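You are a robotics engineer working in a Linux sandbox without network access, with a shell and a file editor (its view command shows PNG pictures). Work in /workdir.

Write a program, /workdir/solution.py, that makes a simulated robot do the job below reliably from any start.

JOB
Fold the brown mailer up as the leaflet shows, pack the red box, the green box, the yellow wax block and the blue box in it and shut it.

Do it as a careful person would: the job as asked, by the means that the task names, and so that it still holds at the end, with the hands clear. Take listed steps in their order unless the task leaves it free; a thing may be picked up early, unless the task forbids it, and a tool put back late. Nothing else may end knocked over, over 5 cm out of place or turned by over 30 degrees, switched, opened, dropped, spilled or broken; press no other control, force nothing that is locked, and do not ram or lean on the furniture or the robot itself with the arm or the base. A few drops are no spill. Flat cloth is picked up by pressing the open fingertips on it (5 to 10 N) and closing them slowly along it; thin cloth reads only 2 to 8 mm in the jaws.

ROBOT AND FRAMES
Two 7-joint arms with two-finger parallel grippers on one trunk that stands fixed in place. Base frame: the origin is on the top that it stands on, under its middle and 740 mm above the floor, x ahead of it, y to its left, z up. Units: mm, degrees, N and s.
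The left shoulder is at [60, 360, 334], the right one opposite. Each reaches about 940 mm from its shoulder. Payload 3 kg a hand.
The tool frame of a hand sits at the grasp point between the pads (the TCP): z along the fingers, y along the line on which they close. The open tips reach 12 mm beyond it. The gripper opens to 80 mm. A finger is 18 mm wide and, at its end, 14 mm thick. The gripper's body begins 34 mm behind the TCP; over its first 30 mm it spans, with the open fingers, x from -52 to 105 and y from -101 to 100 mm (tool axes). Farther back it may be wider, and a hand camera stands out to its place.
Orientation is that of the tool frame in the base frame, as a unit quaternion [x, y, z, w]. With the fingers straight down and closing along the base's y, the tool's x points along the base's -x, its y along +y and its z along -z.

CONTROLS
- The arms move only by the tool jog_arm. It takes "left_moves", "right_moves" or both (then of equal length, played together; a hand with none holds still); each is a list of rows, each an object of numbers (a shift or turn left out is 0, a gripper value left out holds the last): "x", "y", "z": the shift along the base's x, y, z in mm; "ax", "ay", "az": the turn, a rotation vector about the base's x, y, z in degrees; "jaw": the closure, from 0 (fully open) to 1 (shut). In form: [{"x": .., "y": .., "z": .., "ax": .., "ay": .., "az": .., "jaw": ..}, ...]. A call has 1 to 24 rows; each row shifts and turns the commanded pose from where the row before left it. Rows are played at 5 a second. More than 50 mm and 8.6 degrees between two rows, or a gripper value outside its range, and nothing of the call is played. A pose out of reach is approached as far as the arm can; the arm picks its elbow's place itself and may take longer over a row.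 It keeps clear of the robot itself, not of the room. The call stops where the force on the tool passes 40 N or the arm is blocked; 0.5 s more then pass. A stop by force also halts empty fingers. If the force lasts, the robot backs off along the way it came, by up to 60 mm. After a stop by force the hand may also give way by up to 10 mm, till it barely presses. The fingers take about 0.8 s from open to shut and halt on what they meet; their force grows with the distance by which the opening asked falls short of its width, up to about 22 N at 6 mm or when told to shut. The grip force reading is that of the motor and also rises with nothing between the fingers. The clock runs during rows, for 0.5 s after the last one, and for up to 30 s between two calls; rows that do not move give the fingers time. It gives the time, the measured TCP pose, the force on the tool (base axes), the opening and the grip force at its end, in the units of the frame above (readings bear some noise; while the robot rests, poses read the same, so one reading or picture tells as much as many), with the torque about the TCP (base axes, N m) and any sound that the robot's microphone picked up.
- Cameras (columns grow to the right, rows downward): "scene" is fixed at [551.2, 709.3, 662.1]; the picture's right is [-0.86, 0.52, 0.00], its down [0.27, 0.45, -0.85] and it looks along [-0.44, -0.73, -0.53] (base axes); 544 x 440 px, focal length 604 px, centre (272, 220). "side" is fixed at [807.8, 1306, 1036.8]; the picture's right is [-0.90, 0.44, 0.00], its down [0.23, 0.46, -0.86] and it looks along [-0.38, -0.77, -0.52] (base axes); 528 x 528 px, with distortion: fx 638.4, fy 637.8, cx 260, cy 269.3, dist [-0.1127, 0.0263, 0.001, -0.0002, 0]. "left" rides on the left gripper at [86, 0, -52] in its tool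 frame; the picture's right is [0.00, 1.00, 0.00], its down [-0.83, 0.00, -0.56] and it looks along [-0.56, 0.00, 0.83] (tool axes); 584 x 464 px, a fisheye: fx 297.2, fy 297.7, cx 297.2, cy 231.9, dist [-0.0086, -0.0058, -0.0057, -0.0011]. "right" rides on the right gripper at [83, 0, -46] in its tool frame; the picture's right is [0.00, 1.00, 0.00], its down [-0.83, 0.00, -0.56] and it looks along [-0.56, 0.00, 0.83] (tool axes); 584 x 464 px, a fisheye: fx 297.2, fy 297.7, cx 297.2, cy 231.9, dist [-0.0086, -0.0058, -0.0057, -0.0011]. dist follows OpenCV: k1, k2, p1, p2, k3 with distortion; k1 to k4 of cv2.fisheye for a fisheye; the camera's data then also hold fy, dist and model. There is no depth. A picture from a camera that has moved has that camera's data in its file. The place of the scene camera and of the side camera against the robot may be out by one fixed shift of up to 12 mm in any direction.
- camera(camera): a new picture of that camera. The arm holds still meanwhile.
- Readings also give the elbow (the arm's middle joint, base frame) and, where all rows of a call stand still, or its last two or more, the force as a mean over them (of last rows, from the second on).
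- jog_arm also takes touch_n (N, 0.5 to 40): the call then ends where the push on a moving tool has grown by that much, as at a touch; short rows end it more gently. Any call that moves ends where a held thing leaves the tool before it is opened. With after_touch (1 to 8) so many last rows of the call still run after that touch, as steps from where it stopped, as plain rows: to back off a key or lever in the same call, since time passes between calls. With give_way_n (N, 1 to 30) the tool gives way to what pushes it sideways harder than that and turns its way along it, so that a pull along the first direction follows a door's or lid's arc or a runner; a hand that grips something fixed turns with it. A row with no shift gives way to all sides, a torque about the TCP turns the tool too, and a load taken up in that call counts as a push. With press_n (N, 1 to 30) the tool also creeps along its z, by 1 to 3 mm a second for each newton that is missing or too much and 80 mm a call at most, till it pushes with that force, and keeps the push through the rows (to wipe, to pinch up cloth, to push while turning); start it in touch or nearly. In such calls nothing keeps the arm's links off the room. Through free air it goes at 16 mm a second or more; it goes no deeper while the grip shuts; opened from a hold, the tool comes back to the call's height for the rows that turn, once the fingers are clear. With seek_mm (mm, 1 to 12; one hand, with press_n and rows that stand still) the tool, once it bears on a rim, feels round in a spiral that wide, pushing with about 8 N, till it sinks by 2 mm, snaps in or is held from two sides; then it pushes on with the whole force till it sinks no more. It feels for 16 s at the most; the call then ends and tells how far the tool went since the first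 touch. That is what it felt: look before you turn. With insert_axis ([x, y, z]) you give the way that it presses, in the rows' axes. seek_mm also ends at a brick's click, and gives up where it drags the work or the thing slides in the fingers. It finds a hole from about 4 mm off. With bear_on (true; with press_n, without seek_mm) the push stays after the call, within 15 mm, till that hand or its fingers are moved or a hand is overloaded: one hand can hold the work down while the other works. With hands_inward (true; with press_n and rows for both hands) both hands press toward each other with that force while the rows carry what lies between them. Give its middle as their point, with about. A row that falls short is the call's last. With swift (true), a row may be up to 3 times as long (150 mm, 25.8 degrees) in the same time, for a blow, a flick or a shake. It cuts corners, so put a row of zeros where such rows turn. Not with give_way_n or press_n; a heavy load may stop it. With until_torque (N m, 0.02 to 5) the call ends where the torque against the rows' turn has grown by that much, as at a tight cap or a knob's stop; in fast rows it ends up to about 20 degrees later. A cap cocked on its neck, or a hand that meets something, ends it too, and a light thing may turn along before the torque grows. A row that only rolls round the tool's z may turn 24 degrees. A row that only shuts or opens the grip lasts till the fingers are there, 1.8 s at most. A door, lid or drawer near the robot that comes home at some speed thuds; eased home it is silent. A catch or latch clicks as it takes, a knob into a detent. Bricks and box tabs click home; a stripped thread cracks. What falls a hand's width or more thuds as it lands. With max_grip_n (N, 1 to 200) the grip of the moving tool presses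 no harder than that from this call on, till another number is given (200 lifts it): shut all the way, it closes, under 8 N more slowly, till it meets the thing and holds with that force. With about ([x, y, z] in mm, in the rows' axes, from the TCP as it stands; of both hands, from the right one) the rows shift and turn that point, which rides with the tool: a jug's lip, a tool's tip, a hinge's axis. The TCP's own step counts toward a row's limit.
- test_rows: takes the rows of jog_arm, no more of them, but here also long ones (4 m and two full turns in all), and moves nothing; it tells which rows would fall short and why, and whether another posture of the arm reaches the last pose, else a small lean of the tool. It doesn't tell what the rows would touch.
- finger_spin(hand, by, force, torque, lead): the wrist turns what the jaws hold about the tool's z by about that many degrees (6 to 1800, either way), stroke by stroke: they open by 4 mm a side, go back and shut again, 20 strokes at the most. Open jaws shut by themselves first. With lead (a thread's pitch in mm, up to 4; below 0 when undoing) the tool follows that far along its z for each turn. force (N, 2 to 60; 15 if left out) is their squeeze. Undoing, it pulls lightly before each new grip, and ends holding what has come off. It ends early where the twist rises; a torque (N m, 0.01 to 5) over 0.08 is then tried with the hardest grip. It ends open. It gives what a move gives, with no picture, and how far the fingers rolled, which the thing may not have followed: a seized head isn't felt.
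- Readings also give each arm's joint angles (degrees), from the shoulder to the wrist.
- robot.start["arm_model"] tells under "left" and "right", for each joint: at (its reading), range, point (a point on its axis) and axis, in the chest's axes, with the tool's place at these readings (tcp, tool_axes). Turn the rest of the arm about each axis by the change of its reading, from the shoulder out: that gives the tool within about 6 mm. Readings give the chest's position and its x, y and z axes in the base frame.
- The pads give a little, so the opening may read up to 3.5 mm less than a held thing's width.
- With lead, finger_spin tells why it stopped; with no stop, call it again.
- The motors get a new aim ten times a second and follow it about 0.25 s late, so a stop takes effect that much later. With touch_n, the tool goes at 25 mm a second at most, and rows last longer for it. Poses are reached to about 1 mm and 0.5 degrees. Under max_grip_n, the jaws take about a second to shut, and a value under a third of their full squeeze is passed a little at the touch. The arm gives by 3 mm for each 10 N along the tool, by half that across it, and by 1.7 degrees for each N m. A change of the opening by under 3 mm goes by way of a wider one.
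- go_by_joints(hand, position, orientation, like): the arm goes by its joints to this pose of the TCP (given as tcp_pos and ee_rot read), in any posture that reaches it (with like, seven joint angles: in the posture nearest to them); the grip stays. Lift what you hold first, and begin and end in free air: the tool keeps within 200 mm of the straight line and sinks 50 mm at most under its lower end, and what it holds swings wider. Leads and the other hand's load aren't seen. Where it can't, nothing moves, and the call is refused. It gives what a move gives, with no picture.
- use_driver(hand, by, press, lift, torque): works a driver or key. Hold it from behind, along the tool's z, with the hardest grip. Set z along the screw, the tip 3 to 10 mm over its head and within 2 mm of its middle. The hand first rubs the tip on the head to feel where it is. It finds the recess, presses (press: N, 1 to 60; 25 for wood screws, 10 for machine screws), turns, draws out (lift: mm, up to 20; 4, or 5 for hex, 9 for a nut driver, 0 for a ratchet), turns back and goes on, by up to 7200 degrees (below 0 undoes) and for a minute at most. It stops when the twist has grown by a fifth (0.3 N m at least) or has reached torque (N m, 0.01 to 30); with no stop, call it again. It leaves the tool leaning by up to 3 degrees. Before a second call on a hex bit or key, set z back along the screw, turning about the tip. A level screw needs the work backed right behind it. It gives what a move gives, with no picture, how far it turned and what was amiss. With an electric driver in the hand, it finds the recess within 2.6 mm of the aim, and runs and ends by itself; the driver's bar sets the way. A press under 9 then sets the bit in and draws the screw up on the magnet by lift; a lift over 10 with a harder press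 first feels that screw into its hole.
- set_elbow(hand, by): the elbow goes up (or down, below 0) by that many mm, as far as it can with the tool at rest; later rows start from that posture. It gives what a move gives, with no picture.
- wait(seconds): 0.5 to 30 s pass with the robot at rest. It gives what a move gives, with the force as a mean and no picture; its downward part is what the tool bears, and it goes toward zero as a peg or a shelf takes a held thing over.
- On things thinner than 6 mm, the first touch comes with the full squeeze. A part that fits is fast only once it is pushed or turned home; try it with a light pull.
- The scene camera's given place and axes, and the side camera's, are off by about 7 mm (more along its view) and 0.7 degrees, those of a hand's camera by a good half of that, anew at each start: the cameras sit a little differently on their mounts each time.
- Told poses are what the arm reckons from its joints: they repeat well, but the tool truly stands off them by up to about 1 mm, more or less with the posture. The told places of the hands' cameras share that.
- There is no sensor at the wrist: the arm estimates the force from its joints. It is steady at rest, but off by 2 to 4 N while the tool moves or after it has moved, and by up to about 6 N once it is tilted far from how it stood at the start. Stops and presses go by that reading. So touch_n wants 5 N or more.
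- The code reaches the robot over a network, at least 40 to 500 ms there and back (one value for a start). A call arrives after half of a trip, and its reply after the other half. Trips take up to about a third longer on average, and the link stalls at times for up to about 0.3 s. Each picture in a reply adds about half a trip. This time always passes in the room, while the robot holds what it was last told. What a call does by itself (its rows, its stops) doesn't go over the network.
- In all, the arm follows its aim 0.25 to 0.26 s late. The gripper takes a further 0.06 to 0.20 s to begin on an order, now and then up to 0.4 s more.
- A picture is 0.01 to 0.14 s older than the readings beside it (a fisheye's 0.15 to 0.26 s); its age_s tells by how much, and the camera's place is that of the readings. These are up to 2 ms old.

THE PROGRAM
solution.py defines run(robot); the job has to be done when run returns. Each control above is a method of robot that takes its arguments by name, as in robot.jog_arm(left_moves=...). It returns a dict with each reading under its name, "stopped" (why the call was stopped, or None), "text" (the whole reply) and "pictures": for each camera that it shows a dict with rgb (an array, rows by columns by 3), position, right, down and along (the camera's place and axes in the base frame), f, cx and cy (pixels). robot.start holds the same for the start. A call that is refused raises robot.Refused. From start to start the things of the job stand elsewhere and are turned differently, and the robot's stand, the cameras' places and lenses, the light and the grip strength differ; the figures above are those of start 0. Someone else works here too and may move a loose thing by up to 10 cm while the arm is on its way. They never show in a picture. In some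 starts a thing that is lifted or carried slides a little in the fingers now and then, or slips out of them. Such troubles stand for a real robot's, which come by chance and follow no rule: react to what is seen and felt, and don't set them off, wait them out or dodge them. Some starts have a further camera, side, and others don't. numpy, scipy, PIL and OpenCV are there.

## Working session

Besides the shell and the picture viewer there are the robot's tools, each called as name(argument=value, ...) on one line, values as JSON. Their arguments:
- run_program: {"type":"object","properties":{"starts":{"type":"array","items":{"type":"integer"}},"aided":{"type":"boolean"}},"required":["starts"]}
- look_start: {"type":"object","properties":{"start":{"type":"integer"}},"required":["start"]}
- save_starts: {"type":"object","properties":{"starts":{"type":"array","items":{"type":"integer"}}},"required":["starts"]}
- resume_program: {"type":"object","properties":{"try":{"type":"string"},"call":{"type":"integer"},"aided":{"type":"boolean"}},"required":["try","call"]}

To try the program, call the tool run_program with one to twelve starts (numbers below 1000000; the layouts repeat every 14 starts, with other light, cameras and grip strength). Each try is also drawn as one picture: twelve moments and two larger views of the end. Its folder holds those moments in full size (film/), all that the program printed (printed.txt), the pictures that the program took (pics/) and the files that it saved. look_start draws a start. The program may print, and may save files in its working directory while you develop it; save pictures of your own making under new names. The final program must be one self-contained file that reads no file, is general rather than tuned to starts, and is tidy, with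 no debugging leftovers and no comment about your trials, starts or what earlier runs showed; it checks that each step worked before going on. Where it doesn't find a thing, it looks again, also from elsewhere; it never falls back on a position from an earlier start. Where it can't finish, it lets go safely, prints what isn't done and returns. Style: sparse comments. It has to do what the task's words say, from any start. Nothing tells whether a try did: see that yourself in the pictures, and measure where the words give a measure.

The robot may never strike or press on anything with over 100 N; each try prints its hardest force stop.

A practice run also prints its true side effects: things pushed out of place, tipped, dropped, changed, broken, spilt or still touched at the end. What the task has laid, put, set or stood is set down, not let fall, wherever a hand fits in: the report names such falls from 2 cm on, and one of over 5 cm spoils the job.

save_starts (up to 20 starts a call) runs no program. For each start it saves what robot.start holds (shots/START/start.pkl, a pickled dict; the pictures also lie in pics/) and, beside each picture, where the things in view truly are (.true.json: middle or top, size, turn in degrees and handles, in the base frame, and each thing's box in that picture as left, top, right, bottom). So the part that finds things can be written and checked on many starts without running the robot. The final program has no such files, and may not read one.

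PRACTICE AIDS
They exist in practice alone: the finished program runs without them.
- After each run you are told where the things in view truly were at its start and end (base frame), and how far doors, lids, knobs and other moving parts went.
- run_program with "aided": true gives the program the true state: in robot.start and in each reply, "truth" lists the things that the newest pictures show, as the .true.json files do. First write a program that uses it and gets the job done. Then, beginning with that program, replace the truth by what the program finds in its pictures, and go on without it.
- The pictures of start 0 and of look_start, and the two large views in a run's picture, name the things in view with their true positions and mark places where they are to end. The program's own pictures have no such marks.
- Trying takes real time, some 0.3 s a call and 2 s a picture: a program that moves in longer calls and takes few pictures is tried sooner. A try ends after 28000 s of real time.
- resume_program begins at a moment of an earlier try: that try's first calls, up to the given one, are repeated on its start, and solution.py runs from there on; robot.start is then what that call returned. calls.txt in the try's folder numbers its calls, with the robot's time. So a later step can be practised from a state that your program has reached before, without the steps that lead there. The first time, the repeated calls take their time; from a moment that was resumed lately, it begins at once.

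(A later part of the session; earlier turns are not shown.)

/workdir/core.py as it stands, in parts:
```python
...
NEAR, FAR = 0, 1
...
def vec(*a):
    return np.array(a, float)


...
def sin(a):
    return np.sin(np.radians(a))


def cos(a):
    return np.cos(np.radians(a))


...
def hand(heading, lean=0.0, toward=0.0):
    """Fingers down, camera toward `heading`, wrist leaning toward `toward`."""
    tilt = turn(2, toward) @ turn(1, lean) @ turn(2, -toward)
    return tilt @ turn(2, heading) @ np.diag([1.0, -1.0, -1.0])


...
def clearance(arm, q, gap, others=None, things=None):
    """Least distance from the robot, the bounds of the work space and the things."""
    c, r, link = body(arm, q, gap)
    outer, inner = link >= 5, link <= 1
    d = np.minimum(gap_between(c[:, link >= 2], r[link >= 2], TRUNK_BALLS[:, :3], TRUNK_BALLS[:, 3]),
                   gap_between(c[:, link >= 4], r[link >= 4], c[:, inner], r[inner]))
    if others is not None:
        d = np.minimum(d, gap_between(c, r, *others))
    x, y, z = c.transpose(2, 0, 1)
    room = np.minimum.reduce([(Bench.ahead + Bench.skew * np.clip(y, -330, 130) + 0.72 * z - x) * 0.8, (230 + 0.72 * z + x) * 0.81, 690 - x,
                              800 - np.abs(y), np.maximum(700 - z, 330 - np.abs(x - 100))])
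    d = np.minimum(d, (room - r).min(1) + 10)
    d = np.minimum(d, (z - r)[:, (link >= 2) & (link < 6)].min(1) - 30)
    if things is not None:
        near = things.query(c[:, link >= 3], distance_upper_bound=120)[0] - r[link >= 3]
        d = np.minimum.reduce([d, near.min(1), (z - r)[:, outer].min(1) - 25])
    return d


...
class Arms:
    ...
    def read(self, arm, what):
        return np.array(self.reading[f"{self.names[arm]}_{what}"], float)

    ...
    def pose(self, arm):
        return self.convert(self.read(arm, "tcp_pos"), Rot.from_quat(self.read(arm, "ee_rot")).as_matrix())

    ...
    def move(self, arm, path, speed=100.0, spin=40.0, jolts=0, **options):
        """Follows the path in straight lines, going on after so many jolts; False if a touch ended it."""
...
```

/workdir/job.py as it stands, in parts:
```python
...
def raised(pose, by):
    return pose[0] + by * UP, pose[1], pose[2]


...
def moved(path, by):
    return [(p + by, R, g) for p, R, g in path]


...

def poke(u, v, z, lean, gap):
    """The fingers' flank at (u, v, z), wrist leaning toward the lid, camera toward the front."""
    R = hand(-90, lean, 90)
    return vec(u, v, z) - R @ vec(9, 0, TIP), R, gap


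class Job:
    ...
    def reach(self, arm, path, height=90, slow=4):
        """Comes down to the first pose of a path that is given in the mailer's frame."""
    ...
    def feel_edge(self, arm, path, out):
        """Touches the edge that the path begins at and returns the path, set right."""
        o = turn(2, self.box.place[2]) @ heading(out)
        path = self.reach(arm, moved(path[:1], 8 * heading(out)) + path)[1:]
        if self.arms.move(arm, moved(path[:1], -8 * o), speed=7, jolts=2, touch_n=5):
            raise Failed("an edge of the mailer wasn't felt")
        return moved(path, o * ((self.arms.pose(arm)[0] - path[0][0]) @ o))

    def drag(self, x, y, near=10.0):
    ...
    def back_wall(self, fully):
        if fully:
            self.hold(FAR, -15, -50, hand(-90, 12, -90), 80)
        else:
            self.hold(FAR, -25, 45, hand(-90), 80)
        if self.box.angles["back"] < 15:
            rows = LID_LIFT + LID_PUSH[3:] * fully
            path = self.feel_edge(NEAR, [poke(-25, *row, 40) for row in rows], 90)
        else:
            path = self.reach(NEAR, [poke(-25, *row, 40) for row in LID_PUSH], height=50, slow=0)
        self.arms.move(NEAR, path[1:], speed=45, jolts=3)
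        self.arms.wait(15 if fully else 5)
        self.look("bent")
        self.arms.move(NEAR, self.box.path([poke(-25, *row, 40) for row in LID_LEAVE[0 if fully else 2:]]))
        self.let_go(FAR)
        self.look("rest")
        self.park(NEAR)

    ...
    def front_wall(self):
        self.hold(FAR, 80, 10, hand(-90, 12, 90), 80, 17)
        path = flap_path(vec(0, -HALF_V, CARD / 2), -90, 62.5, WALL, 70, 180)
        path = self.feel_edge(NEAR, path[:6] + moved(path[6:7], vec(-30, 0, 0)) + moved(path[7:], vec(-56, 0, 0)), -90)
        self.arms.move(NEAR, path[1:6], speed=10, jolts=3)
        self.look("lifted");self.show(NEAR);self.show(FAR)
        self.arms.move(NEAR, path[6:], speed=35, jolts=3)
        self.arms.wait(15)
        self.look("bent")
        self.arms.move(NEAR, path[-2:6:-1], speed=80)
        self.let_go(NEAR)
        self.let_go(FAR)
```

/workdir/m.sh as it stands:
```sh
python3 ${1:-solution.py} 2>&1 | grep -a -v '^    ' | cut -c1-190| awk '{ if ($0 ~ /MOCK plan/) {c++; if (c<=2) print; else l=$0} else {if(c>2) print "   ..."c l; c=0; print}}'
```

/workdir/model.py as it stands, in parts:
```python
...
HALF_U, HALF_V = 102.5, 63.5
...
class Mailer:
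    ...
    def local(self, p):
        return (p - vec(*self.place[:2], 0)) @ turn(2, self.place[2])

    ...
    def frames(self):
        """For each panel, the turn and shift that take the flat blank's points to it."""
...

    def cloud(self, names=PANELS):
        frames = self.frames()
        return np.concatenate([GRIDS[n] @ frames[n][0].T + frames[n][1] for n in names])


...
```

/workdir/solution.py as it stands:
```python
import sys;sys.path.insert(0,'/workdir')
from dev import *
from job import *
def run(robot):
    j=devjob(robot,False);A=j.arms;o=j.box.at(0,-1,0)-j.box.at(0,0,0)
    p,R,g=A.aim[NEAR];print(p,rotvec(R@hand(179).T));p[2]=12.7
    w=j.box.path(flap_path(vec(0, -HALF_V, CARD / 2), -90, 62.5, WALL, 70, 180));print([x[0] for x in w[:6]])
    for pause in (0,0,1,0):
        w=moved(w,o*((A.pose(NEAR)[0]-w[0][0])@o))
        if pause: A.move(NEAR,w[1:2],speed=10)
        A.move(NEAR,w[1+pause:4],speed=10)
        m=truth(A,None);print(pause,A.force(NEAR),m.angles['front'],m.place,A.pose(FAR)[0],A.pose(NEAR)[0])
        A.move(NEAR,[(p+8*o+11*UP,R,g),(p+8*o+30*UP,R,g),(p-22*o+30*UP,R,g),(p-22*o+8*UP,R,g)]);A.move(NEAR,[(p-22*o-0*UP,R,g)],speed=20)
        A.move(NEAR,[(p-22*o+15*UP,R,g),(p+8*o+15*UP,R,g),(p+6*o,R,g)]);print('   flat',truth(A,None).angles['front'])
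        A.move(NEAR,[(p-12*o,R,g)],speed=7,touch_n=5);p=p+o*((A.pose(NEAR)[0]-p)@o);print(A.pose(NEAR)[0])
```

```bash
cd /workdir
cp s_fold.py solution.py; python3 - <<'E'
s=open('job.py').read()
old=s[s.index("WALL = "):s.index("SLIP =")]
new='''WALL = [(0, 0, -0.7, 0), (0, 0, 0.6, 6), (10, 0, 0, 7.5), (20, 3, 0, 8.5), (31, 8, 0, 9), (45, 16, 9, 7),
        (60, 20, 14, 5), (75, 22, 13, 2), (90, 24, 11, 0), (105, 27, 10, 0), (120, 30, 9, 0), (130, 30, 9, 0),
        (139, 30, 9, 0)]
LID_LIFT = [(0.17, 243.5, 0), (-0.14, 239.5, 0), (3, 239, 2), (10, 239, 14), (20, 238, 34), (30, 237, 50),
            (40, 212, 50), (55, 205, 56), (68, 205, 62), (76, 205, 68)]
LID_PUSH = [(45, 215, 50), (58, 210, 56), (68, 205, 62), (76, 205, 68), (82, 167, 66), (85, 110, 62), (92, 58, 60),
            (112, 56, 60), (136, 55, 60)]
LID_LEAVE = [(91, 62, 60), (78, 122, 64), (72, 215, 64), (66, 285, 50)]
'''
s=s.replace(old,new)
s=s.replace('''def poke(u, v, z, lean, gap):
    """The fingers' flank at (u, v, z), wrist leaning toward the lid, camera toward the front."""
    R = hand(-90, lean, 90)
    return vec(u, v, z) -''','''def poke(u, angle, radius, lean, gap):
    """The fingertips behind the back wall and lid, camera toward the front."""
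    R = hand(-90, lean, 90)
    return vec(u, HALF_V + radius * cos(angle), radius * sin(angle)) -''')
s=s.replace('''        return moved(path, o * ((self.arms.pose(arm)[0] - path[0][0]) @ o))
''','''        path = moved(path, o * ((self.arms.pose(arm)[0] - path[0][0]) @ o))
        self.arms.move(arm, [raised(path[0], -1.3), path[1]], speed=8, jolts=2)
        return path[1:]
''')
s=s.replace("LID_PUSH[3:] * fully","LID_PUSH[4:] * fully")
s=s.replace("path[:6] + moved(path[6:7], vec(-30, 0, 0)) + moved(path[7:]","path[:5] + moved(path[5:6], vec(-30, 0, 0)) + moved(path[6:]").replace("path[1:6], speed=10","path[1:4], speed=20").replace("NEAR, path[6:], speed=35","NEAR, path[4:], speed=35")
s=s.replace('''            path = self.reach(NEAR, [poke(-25, *row, 40) for row in LID_PUSH], height=50, slow=0)
''','''            _, v, z = self.box.local(self.box.point("tuck", 0, 307))
            rest = np.degrees(np.arctan2(z, v - HALF_V))
            rows = [(rest - 5, 262, 45), (rest - 5, 222, 55)] + [row for row in LID_PUSH if row[0] > rest]
            path = self.reach(NEAR, [poke(-25, *row, 40) for row in rows], height=50, slow=0)
''')
open('job.py','w').write(s)
s=open('model.py').read()
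s=s.replace('''    def cloud(''','''    def point(self, panel, u, v):
        R, t = self.frames()[panel]
        return t + R @ vec(u, v, 0)

    def cloud(''')
open('model.py','w').write(s)
E
./m.sh | grep -v 'room 30\|room 2\|PUT\|route\|^#'
```

```text
  MOCK tight 1 N -7 67 [ 651.5 -225.9  396.7] [ 9.  8.  4. 98. -1. 73. 14.]
  MOCK plan N [ 280. -223.   44.] room 13 [ 14   1  16 160  -1  18  34] [-15  12  37 162  10  36  17] 18 {'other': (13, 7)}
  MOCK plan F [ 141. -188.   49.] room 15 [  33   26   28  124  -21   35 -196] [ 92  30  -9 125  11  26 -16] 20 {'other': (15, 19)}
  MOCK plan N [ 254. -133.   36.] room -34 [ 39  20 -13 131   9  30  19] [ 31  29   2 138  29  71   8] 28 {}
Traceback (most recent call last):
  File "/workdir/solution.py", line 34, in <module>
  File "/workdir/solution.py", line 12, in work
  File "/workdir/job.py", line 146, in back_wall
  File "/workdir/job.py", line 85, in feel_edge
  File "/workdir/job.py", line 68, in reach
  File "/workdir/core.py", line 381, in approach
core.Failed: the right arm finds no free way
```

```bash
cd /workdir && sed -i 's/, 690 - x,/, max(690, Bench.ahead + 240) - x,/' core.py; ./m.sh | grep -v 'room 30\|room 2\|PUT\|route\|^#'
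```

```text
  MOCK plan N [ 280. -223.   44.] room 13 [ 14   1  16 160  -1  18  34] [-15  12  37 162  10  36  17] 18 {'other': (13, 7)}
  MOCK plan F [ 141. -188.   49.] room 15 [  33   26   28  124  -21   35 -196] [ 92  30  -9 125  11  26 -16] 20 {'other': (15, 19)}
152.8 53
  MOCK tight 1 N -32 67 [ 651.5 -225.9  396.7] [ 9.  8.  4. 98. -1. 73. 14.]
  MOCK plan N [ 204. -145.  195.] room 8 [ 33   2  -5 159   1  19  37] [  8   1  21 151  35  91  17] 20 {'other': (19, 19), 'leaf': (8, 4)}
  MOCK plan F [ 242. -174.  114.] room 8 [ 80  17   2 131  16  35  60] [ 71  24  -1 120  14  42  50] 12 {'trunk': (8, 3)}
  MOCK plan F [ 133. -142.   15.] room 12 [ 75  16   7 137 -31  27 100] [ 80  30   1 132 -41  18 110] 5 {'trunk': (12, 0)}
  MOCK plan N [ 222. -146.   36.] room -75 [ 16  18  -1 115  17  90  17] [ 23  26   8 147  35  64   9] 19 {'leaf': (-75, 5)}
Traceback (most recent call last):
  File "/workdir/solution.py", line 34, in <module>
  File "/workdir/solution.py", line 17, in work
  File "/workdir/job.py", line 151, in back_wall
  File "/workdir/job.py", line 68, in reach
  File "/workdir/core.py", line 381, in approach
core.Failed: the right arm finds no free way
```

run_program(starts=[0], aided=true)

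```text
start 0: the program ran to its end; ended at 83 s after 41 calls; force stops 1, the hardest at 40 N; side effects: mailer front is still touched; picture: runs/033_start0/film.png
truly, at the start (base frame, mm): brown mailer middle [142.0, -195.0, 2.0], turned 87.0 degrees; red box middle [97.0, 179.0, 22.0], turned 89.0 degrees; brown mailer inside top [138.0, -195.0, 3.0], turned 87.0 degrees; green box middle [29.0, 179.0, 22.0], turned 89.0 degrees; yellow wax block middle [229.0, 177.0, 21.0], turned 89.0 degrees; blue box middle [164.0, 178.0, 21.0], turned 89.0 degrees
truly, at the end (base frame, mm): brown mailer middle [219.0, -171.0, 2.0], turned 81.0 degrees; red box middle [97.0, 179.0, 22.0], turned 89.0 degrees; brown mailer inside top [215.0, -170.0, 3.0], turned 81.0 degrees; green box middle [29.0, 179.0, 22.0], turned 89.0 degrees; yellow wax block middle [229.0, 177.0, 21.0], turned 89.0 degrees; blue box middle [164.0, 178.0, 21.0], turned 89.0 degrees; brown mailer front wall middle [313.0, -186.0, 5.0], turned to 5.8 degrees (shut 90.0, open 0.0); brown mailer right front ear middle [332.0, -59.0, 5.0], turned to 0.3 degrees (shut 90.0, open 0.0); brown mailer right outer wall middle [241.0, -38.0, 2.0], turned to 0.5 degrees (shut 90.0, open 0.0); brown mailer left front ear middle [291.0, -313.0, 5.0], turned to 0.1 degrees (shut 90.0, open 0.0); brown mailer right wall top middle [246.0, -3.0, 2.0], turned to 0.5 degrees (shut 90.0, open 0.0); brown mailer left outer wall middle [197.0, -304.0, 2.0], turned to 0.4 degrees (shut 90.0, open 0.0); brown mailer right inner wall middle [252.0, 31.0, 3.0], turned to -0.0 degrees (shut 90.0, open 0.0); brown mailer back wall middle [125.0, -156.0, 2.0], turned to -0.2 degrees (shut 90.0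, open 0.0); brown mailer right back ear middle [147.0, -29.0, 2.0], turned to 0.1 degrees (shut 90.0, open 0.0); brown mailer left wall top middle [192.0, -339.0, 2.0], turned to 0.0 degrees (shut 90.0, open 0.0)
truly, parts that move: brown mailer left front ear turns from 90 (shut) to 0 (open) degrees: -0 at the start, -0 to 0.1 on the way, 0.1 at the end; brown mailer left inner wall turns from 90 (shut) to 0 (open) degrees: 0 at the start, 0 to 0 on the way, 0 at the end; brown mailer left wall top turns from 90 (shut) to 0 (open) degrees: 0 at the start, 0 to 0 on the way, 0 at the end; brown mailer left outer wall turns from 90 (shut) to 0 (open) degrees: 0 at the start, 0 to 0.5 on the way, 0.4 at the end; brown mailer front wall turns from 90 (shut) to 0 (open) degrees: 0 at the start, 0 to 27.1 on the way, 5.8 at the end; brown mailer back wall turns from 90 (shut) to 0 (open) degrees: -0 at the start, -1.6 to -0 on the way, -0.2 at the end; brown mailer right outer wall turns from 90 (shut) to 0 (open) degrees: 0 at the start, 0 to 0.9 on the way, 0.5 at the end; brown mailer right front ear turns from 90 (shut) to 0 (open) degrees: -0 at the start, -0 to 0.3 on the way, 0.3 at the end
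#1 start [ 142. -195.   87.]  
#11  [ 219. -172.   88.]  
#17  [ 239. -166.   89.]  
  !posture off 22 [ 14.   1.  16. 161.  -1.  18.  32.] [9.8, 1.0, 20.6, 160.7, -1.2, 18.5, 32.6]
#29 lifted [ 234. -167.   88.]  front=27
#29  N t 49.0 [   3.3 -130.8   39.2] err [ 3.8 -0.2  0.8] F [12.3 -3.1 -1.2] q [  7  15  21 158  -6  15  35] gap 69.5
#29  F t 49.0 [79.5  9.  16.2] err [-2.8 -1.  -0.2] F [-6.7  4.9 16.5] q [ 65  28   2 137 -49  15 -68] gap 80.0
#32 bent [ 219. -170.   81.]  front=8
#36 rest [ 219. -170.   81.]  front=8
  ! 41 jog_arm ['stopped in row 1 (left hand): force at 40 N']
FAILED the left arm stopped in row 1 (left hand): the force on the tool passed its limit at 40 N (the readings are from after the stop); the commanded pose is now the measured one
```

```bash
cd /workdir && ls && cat core.py
```

```text
__pycache__
a.txt
b.txt
cam.py
col.py
core.py
dev.py
job.py
kin.py
lib.py
m.sh
mock.py
model.py
mont.py
opt.py
pics
runs
s_fold.py
shots
solution.py
start0
t.py
v
import cv2
import numpy as np
from scipy.optimize import least_squares
from scipy.spatial import cKDTree
from scipy.spatial.transform import Rotation as Rot

# Everything is reckoned in a frame in which the mailer lies on the -y side: the
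# arm on that side is NEAR, the other one FAR. The arms are mirror images.
NEAR, FAR = 0, 1
FLIP = np.array([1.0, -1.0, 1.0])
UP = np.array([0.0, 0.0, 1.0])
TIP = 12.0


class Failed(Exception):
    pass


def vec(*a):
    return np.array(a, float)


def unit(a):
    return a / (np.linalg.norm(a, axis=-1, keepdims=True) + 1e-12)


def sin(a):
    return np.sin(np.radians(a))


def cos(a):
    return np.cos(np.radians(a))


def wrap(a, period=360.0):
    return (a + period / 2) % period - period / 2


def turn(axis, angle):
    i, j = [(1, 2), (2, 0), (0, 1)][axis]
    R = np.zeros(np.shape(angle) + (3, 3))
    R[..., axis, axis] = 1
    R[..., i, i] = R[..., j, j] = cos(angle)
    R[..., j, i] = sin(angle)
    R[..., i, j] = -R[..., j, i]
    return R


def hand(heading, lean=0.0, toward=0.0):
    """Fingers down, camera toward `heading`, wrist leaning toward `toward`."""
    tilt = turn(2, toward) @ turn(1, lean) @ turn(2, -toward)
    return tilt @ turn(2, heading) @ np.diag([1.0, -1.0, -1.0])


def rotvec(R):
    return Rot.from_matrix(R).as_rotvec(degrees=True)


def mirrored(p, R):
    return p * FLIP, R * np.outer(FLIP, FLIP)


def between(start, path, step, angle):
    """Cuts a path of (position, rotation, opening) into short steps."""
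    out = []
    for goal in path:
        (p, R, g), (p1, R1, g1) = start, goal
        w = rotvec(R1 @ R.T)
        n = max(1, int(np.ceil(max(np.linalg.norm(p1 - p) / step, np.linalg.norm(w) / angle,
                                   abs(g1 - g) / 20) - 1e-6)))
        for f in np.arange(1, n + 1) / n:
            out.append((p + f * (p1 - p), Rot.from_rotvec(f * w, degrees=True).as_matrix() @ R,
                        g + f * (g1 - g)))
        start = goal
    return out


# ---------------------------------------------------------------- arm model

SHOULDER = vec(60, -360, 334)
OFFSETS = np.array([[0, 0, 0], [0, 0, 0], [0, 0, 316], [82.5, 0, 0], [-82.5, 0, 384], [0, 0, 0],
                    [-88, 0, 207]])
LOW = vec(-164, -99, -164, 6, -164, -33, -209)
HIGH = vec(164, 99, 164, 174, 164, 179, 119)
CAPSULES = [
    (0, (0, 0, -200), (0, 0, -100), 72), (0, (0, -75, 0), (0, 75, 0), 64),
    (0, (0, 0, -130), (0, -70, 0), 60), (1, (0, 70, 0), (0, 0, 130), 57),
    (1, (0, 0, 130), (0, 0, 230), 57), (2, (0, 0, -80), (82, 55, 0), 55),
    (3, (0, -60, 0), (0, 60, 0), 52), (3, (0, -55, 0), (-82, 0, 80), 55),
    (3, (-82, 0, 80), (-82, 0, 170), 57), (4, (0, 30, -200), (0, 85, -120), 35),
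    (4, (0, 85, -120), (0, 85, -20), 35), (4, (0, 0, 0), (0, 80, 0), 50),
    (5, (0, 0, 0), (-88, 0, 0), 47), (5, (-88, 0, -40), (-88, 0, 60), 46),
    (6, (0, 0, -132), (0, -85, -132), 24), (6, (0, -80, -56), (0, 80, -56), 23),
    (6, (0, -72, -76), (0, 72, -76), 29), (6, (-34, 0, -60), (-34, 0, -74), 22),
    (6, (30, 0, -92), (80, 0, -70), 8), (6, (90, 0, -58), (90, 0, -58), 20)]
TRUNK = [((0, 0, 0), (0, 0, 45), 52), ((-85, 0, 110), (30, 0, 110), 30),
         ((0, 0, 110), (-160, 0, 1020), 19), ((-150, 0, 1050), (-150, 0, 1050), 90)]
TRUNK += [((60, y, z), (60, y, z), 102) for y in (-360, 360) for z in (20, 70, 110)]


class Bench:
    """The bench is free up to the line x = ahead + skew * y."""
    ahead, skew = 400.0, 0.0


def beads(a, b, r):
    n = int(np.ceil(np.linalg.norm(np.subtract(b, a)) / (0.8 * r))) + 1
    return [(*c, r) for c in np.linspace(a, b, n)]


BALLS = np.array([(link, *b) for link, *c in CAPSULES for b in beads(*c)])
BALL_LINK, BALL_R = BALLS[:, 0].astype(int), BALLS[:, 4]
TRUNK_BALLS = np.array([b for c in TRUNK for b in beads(*c)])


def links(q):
    """Origins and axes of the near arm's links; the last is the tool frame."""
    p, R = SHOULDER + np.zeros((len(q), 3)), np.eye(3)
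    ps, Rs = [], []
    for i in range(7):
        p = p + R @ OFFSETS[i]
        R = R @ turn(1 if i % 2 else 2, q[:, i])
        ps.append(p)
        Rs.append(R)
    return np.stack(ps, 1), np.stack(Rs, 1)


def tool_pose(arm, q):
    ps, Rs = links(q[None])
    return mirrored(ps[0, 6], Rs[0, 6]) if arm == FAR else (ps[0, 6], Rs[0, 6])


def solve(arm, p, R, q, rounds):
    """Least-motion inverse kinematics from each of the postures q."""
    if arm == FAR:
        p, R = mirrored(p, R)
    for k in range(rounds + 1):
        ps, Rs = links(q)
        e = np.c_[(p - ps[:, 6]) / 300, np.radians(rotvec(R @ Rs[:, 6].transpose(0, 2, 1)))]
        done = np.abs(e).max(1) < 1e-3
        if k == rounds or done.all():
            return q, done
        axes = np.stack([Rs[:, i, :, 1 if i % 2 else 2] for i in range(7)], 1)
        Jt = np.concatenate([np.cross(axes, ps[:, 6:] - ps) / 300, axes], 2)
        gram = Jt.transpose(0, 2, 1) @ Jt + 1e-3 * np.eye(6)
        dq = np.degrees(Jt @ np.linalg.solve(gram, e[..., None]))[..., 0]
        q = np.clip(q + dq / np.maximum(1, np.abs(dq).max(1, keepdims=True) / 25), LOW, HIGH)


def body(arm, q, gap):
    """Balls that cover the arm, the four on the fingers last."""
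    ps, Rs = links(q)
    fingers = [(0, s * (gap / 2 + y), z) for s in (-1, 1) for y, z in ((6, 2), (15, -22))]
    link = np.r_[BALL_LINK, [6] * 4]
    c = ps[:, link] + (Rs[:, link] @ np.r_[BALLS[:, 1:4], fingers][..., None])[..., 0]
    return c * FLIP if arm == FAR else c, np.r_[BALL_R, [11] * 4], link


def gap_between(c, r, c2, r2):
    d2 = (c ** 2).sum(-1)[..., None] + (c2 ** 2).sum(-1)[..., None, :] - 2 * c @ np.swapaxes(c2, -1, -2)
    return (np.sqrt(np.maximum(d2, 0)) - r[:, None] - r2).min((-1, -2))


def clearance(arm, q, gap, others=None, things=None):
    """Least distance from the robot, the bounds of the work space and the things."""
    c, r, link = body(arm, q, gap)
    outer, inner = link >= 5, link <= 1
    d = np.minimum(gap_between(c[:, link >= 2], r[link >= 2], TRUNK_BALLS[:, :3], TRUNK_BALLS[:, 3]),
                   gap_between(c[:, link >= 4], r[link >= 4], c[:, inner], r[inner]))
    if others is not None:
        d = np.minimum(d, gap_between(c, r, *others))
    x, y, z = c.transpose(2, 0, 1)
    room = np.minimum.reduce([(Bench.ahead + Bench.skew * np.clip(y, -330, 130) + 0.72 * z - x) * 0.8, (230 + 0.72 * z + x) * 0.81, max(690, Bench.ahead + 240) - x,
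                              800 - np.abs(y), np.maximum(700 - z, 330 - np.abs(x - 100))])
    d = np.minimum(d, (room - r).min(1) + 10)
    d = np.minimum(d, (z - r)[:, (link >= 2) & (link < 6)].min(1) - 30)
    if things is not None:
        near = things.query(c[:, link >= 3], distance_upper_bound=120)[0] - r[link >= 3]
        d = np.minimum.reduce([d, near.min(1), (z - r)[:, outer].min(1) - 25])
    return d


def swivel(q):
    """How far the elbow is swung out of the upright plane."""
    return np.degrees(np.arcsin(np.abs(links(q)[1][:, 3, 2, 1])))


def postures(arm, path, others=None, things=None, hint=None):
    """Ways for the arm to follow the path, the best first: (room, joint angles)."""
    x, y, _ = path[0][0] * (FLIP if arm == FAR else 1) - SHOULDER
    seeds = vec(*[(np.degrees(np.arctan2(y, x)) - swing, 15 + abs(swing) / 4, swing, 135, twist, 40, roll)
                  for swing in (-75, -50, -25, 0, 25, 50, 75) for twist in (-50, 0, 50)
                  for roll in (-150, -45, 60)])
    q, ok = solve(arm, *path[0][:2], seeds, 25)
    q = q[ok & (swivel(q) < 45) & (links(q)[0][:, 3, 2] > 480)]
    q = q[np.sort(np.unique(np.round(q / 12), axis=0, return_index=True)[1])]
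    room, trail = np.full(len(q), 30.0), q[:, None]
    for p, R, g in path[:1] + between(path[0], path[1:], 40, 15):
        if len(q):
            q1, ok = solve(arm, p, R, q, 6)
            ok &= np.abs(q1 - q).max(1) < 40
            slack = (np.minimum(q1 - LOW, HIGH - q1) * vec(2, 2, 2, 4, 2, 2, 2)).min(1)
            room = np.minimum.reduce([room, slack, clearance(arm, q1, g, others)])
            if things is not None and trail.shape[1] == 1:
                c, r, link = body(arm, q1, g)
                upper = (link >= 3) & (link <= 4)
                near = things.query(c[:, upper], distance_upper_bound=100)[0] - r[upper]
                room = np.minimum(room, near.min(1))
            q, room, trail = q1[ok], room[ok], np.concatenate([trail, q1[:, None]], 1)[ok]
    if not len(q):
        return []
    merit = room - 0.15 * (swivel(trail[:, 0]) + swivel(q)) - 0.01 * np.abs(np.diff(trail, axis=1)).sum((1, 2))
    if hint is not None:
        merit -= 0.02 * np.abs(trail[:, 0] - hint).max(1)
    return [(room[i], trail[i]) for i in np.argsort(-merit)]


def route(arm, q0, q1, gap, others, things, margin=24):
    """Postures that lead from q0 to q1 on straight lines in joint space."""
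    ends = clearance(arm, np.array([q0, q1]), gap, others, things)

    def free(a, b):
        q = np.linspace(a, b, int(np.abs(b - a).max() / 2.5) + 2)
        need = np.minimum(margin, np.minimum(ends[0] - 3 + 0.6 * np.abs(q - q0).max(1),
                                             ends[1] - 3 + 0.6 * np.abs(q - q1).max(1)))
        p = links(q)[0][:, 6]
        if (np.linalg.norm(p - np.linspace(p[0], p[-1], len(p)), axis=1).max() > 170
                or p[:, 2].min() < min(p[0, 2], p[-1, 2]) - 40):
            return False
        return all((clearance(arm, q[k::4], gap, others, things) >= need[k::4]).all()
                   for k in range(min(4, len(q))))

    if free(q0, q1):
        return [q1]
    rng = np.random.default_rng(1)
    trees = [[q0]], [[q1]]
    for k in range(500):
        via = q0 + rng.uniform(-0.1, 1.1) * (q1 - q0) + rng.normal(0, rng.uniform(5, 20 + k / 6), 7)
        via = np.clip(via - vec(0, 8, 0, 8, 0, 0, 0), LOW + 6, HIGH - 6)
        if (abs(via[1]) > 50 or swivel(via[None])[0] > 35
                or clearance(arm, via[None], gap, others, things)[0] < 28):
            continue
        joined = []
        for tree in trees:
            nearest = min(tree, key=lambda way: np.abs(way[-1] - via).max())
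            for way in tree[:1] + [nearest] * (len(nearest) > 1):
                if free(way[-1], via):
                    tree.append(way + [via])
                    joined.append(way)
                    break
        if len(joined) == 2:
            return joined[0][1:] + [via] + joined[1][::-1]
    return route(arm, q0, q1, gap, others, things, margin / 2) if margin > 6 else None


# ---------------------------------------------------------------- the robot

class Arms:
    def __init__(self, robot, mirror):
        self.robot, self.reading = robot, robot.start
        self.names = ("left", "right") if mirror else ("right", "left")
        self.flip = FLIP if mirror else np.ones(3)
        self.aim = [(*self.pose(a), self.gap(a)) for a in (NEAR, FAR)]
        self.things, self.pressing, self.heard = None, {}, ""

    def read(self, arm, what):
        return np.array(self.reading[f"{self.names[arm]}_{what}"], float)

    def convert(self, p, R):
        return p * self.flip, R * np.outer(self.flip, self.flip)

    def pose(self, arm):
        return self.convert(self.read(arm, "tcp_pos"), Rot.from_quat(self.read(arm, "ee_rot")).as_matrix())

    def joints(self, arm):
        return self.read(arm, "joint angles")

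    def gap(self, arm):
        return float(self.read(arm, "finger_gap"))

    def force(self, arm):
        return self.read(arm, "ft_force") * self.flip

    def balls(self, arm):
        c, r, _ = body(arm, self.joints(arm)[None], self.gap(arm))
        return c[0], r

    def halted(self):
        self.aim = [(*self.pose(arm), self.aim[arm][2]) for arm in (NEAR, FAR)]

    def wait(self, seconds):
        self.reading = self.robot.wait(seconds=seconds)

    def jog(self, arm, steps, **options):
        rows = []
        for p, R, g in steps:
            shift, swing = self.convert(p - self.aim[arm][0], R @ self.aim[arm][1].T)
            values = [*shift, *rotvec(swing), np.clip(1 - g / 80, 0, 1)]
            rows.append(dict(zip(("x", "y", "z", "ax", "ay", "az", "jaw"), map(float, values))))
            self.aim[arm] = p, R, g
        self.reading = self.robot.jog_arm(**{self.names[arm] + "_moves": rows}, **options)
        self.heard += self.reading["text"]
        why = self.reading["stopped"]
        if why:
            self.halted()
        elif "out of reach" in self.reading["text"]:
            if np.linalg.norm(self.pose(arm)[0] - p) > 25:
                why = "fell short"
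            self.aim[arm] = (*self.pose(arm), g)
        return why

    def move(self, arm, path, speed=100.0, spin=40.0, jolts=0, **options):
        """Follows the path in straight lines, going on after so many jolts; False if a touch ended it."""
        while path:
            path = between(self.aim[arm], path, speed / 5, spin / 5)
            why = self.jog(arm, path[:24], **options)
            if not why:
                path = path[24:]
                continue
            if "as was asked" in why:
                return False
            if "force" not in why or jolts == 0:
                raise Failed(f"the {self.names[arm]} arm {why}")
            if 1 - arm in self.pressing:
                self.press(1 - arm, self.pressing[1 - arm])
            jolts -= 1
            path = path[np.argmin([np.linalg.norm(p - self.aim[arm][0]) for p, _, _ in path[:24]]):]
        return True

    def press(self, arm, force):
        for _ in range(3):
            why = self.jog(arm, [self.aim[arm]] * 7, press_n=force, bear_on=True, insert_axis=[0, 0, -1])
            self.aim[arm] = (*self.pose(arm), self.aim[arm][2])
            if not why:
                self.pressing[arm] = force
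                return
        raise Failed(f"the {self.names[arm]} arm {why}")

    def shift(self, arm, by, gap=None, **options):
        p, R, g = self.aim[arm]
        return self.move(arm, [(p + by, R, g if gap is None else gap)], **options)

    def swing(self, arm, q):
        """Goes to the posture by the joints; a last stretch that they refuse is jogged."""
        line = np.linspace(self.joints(arm), q, 17)
        poses = [(*tool_pose(arm, via), self.aim[arm][2]) for via in line]
        for k in (16, 14, 12, 8, 0):
            position, axes = self.convert(*poses[k][:2])
            try:
                self.reading = self.robot.go_by_joints(
                    hand=self.names[arm], position=position.tolist(),
                    orientation=Rot.from_matrix(axes).as_quat().tolist(), like=line[k].tolist())
            except self.robot.Refused:
                continue
            self.aim[arm] = poses[k]
            if self.reading["stopped"]:
                self.halted()
                raise Failed(f"the {self.names[arm]} arm {self.reading['stopped']}")
            break
        self.move(arm, poses[k + 1:], speed=200)

    def go(self, arm, q):
        way = route(arm, self.joints(arm), q, self.gap(arm), self.balls(1 - arm), self.things)
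        for via in way or []:
            self.swing(arm, via)
        return way is not None

    def approach(self, arm, *paths):
        """Brings the hand to the start of the first path that leaves the arm room, and returns it."""
        options = []
        for path in paths:
            ways = postures(arm, path, self.balls(1 - arm), self.things, self.joints(arm))
            options += [(room - 3 * rank, trail[0], path) for rank, (room, trail) in enumerate(ways[:3]) if room > 0]
            if ways and ways[0][0] > 15:
                break
        for _, q, path in sorted(options, key=lambda option: -option[0])[:4]:
            if self.go(arm, q):
                if abs(self.aim[arm][2] - path[0][2]) > 1:
                    self.move(arm, path[:1])
                return path
        raise Failed(f"the {self.names[arm]} arm finds no free way")

    def picture(self, camera):
        name = camera if isinstance(camera, str) else self.names[camera]
        return self.framed(self.robot.camera(camera=name)["pictures"][name])

    def framed(self, picture):
        return {**picture, **{k: np.array(picture[k]) * self.flip for k in ("position", "right", "down", "along")}}
```

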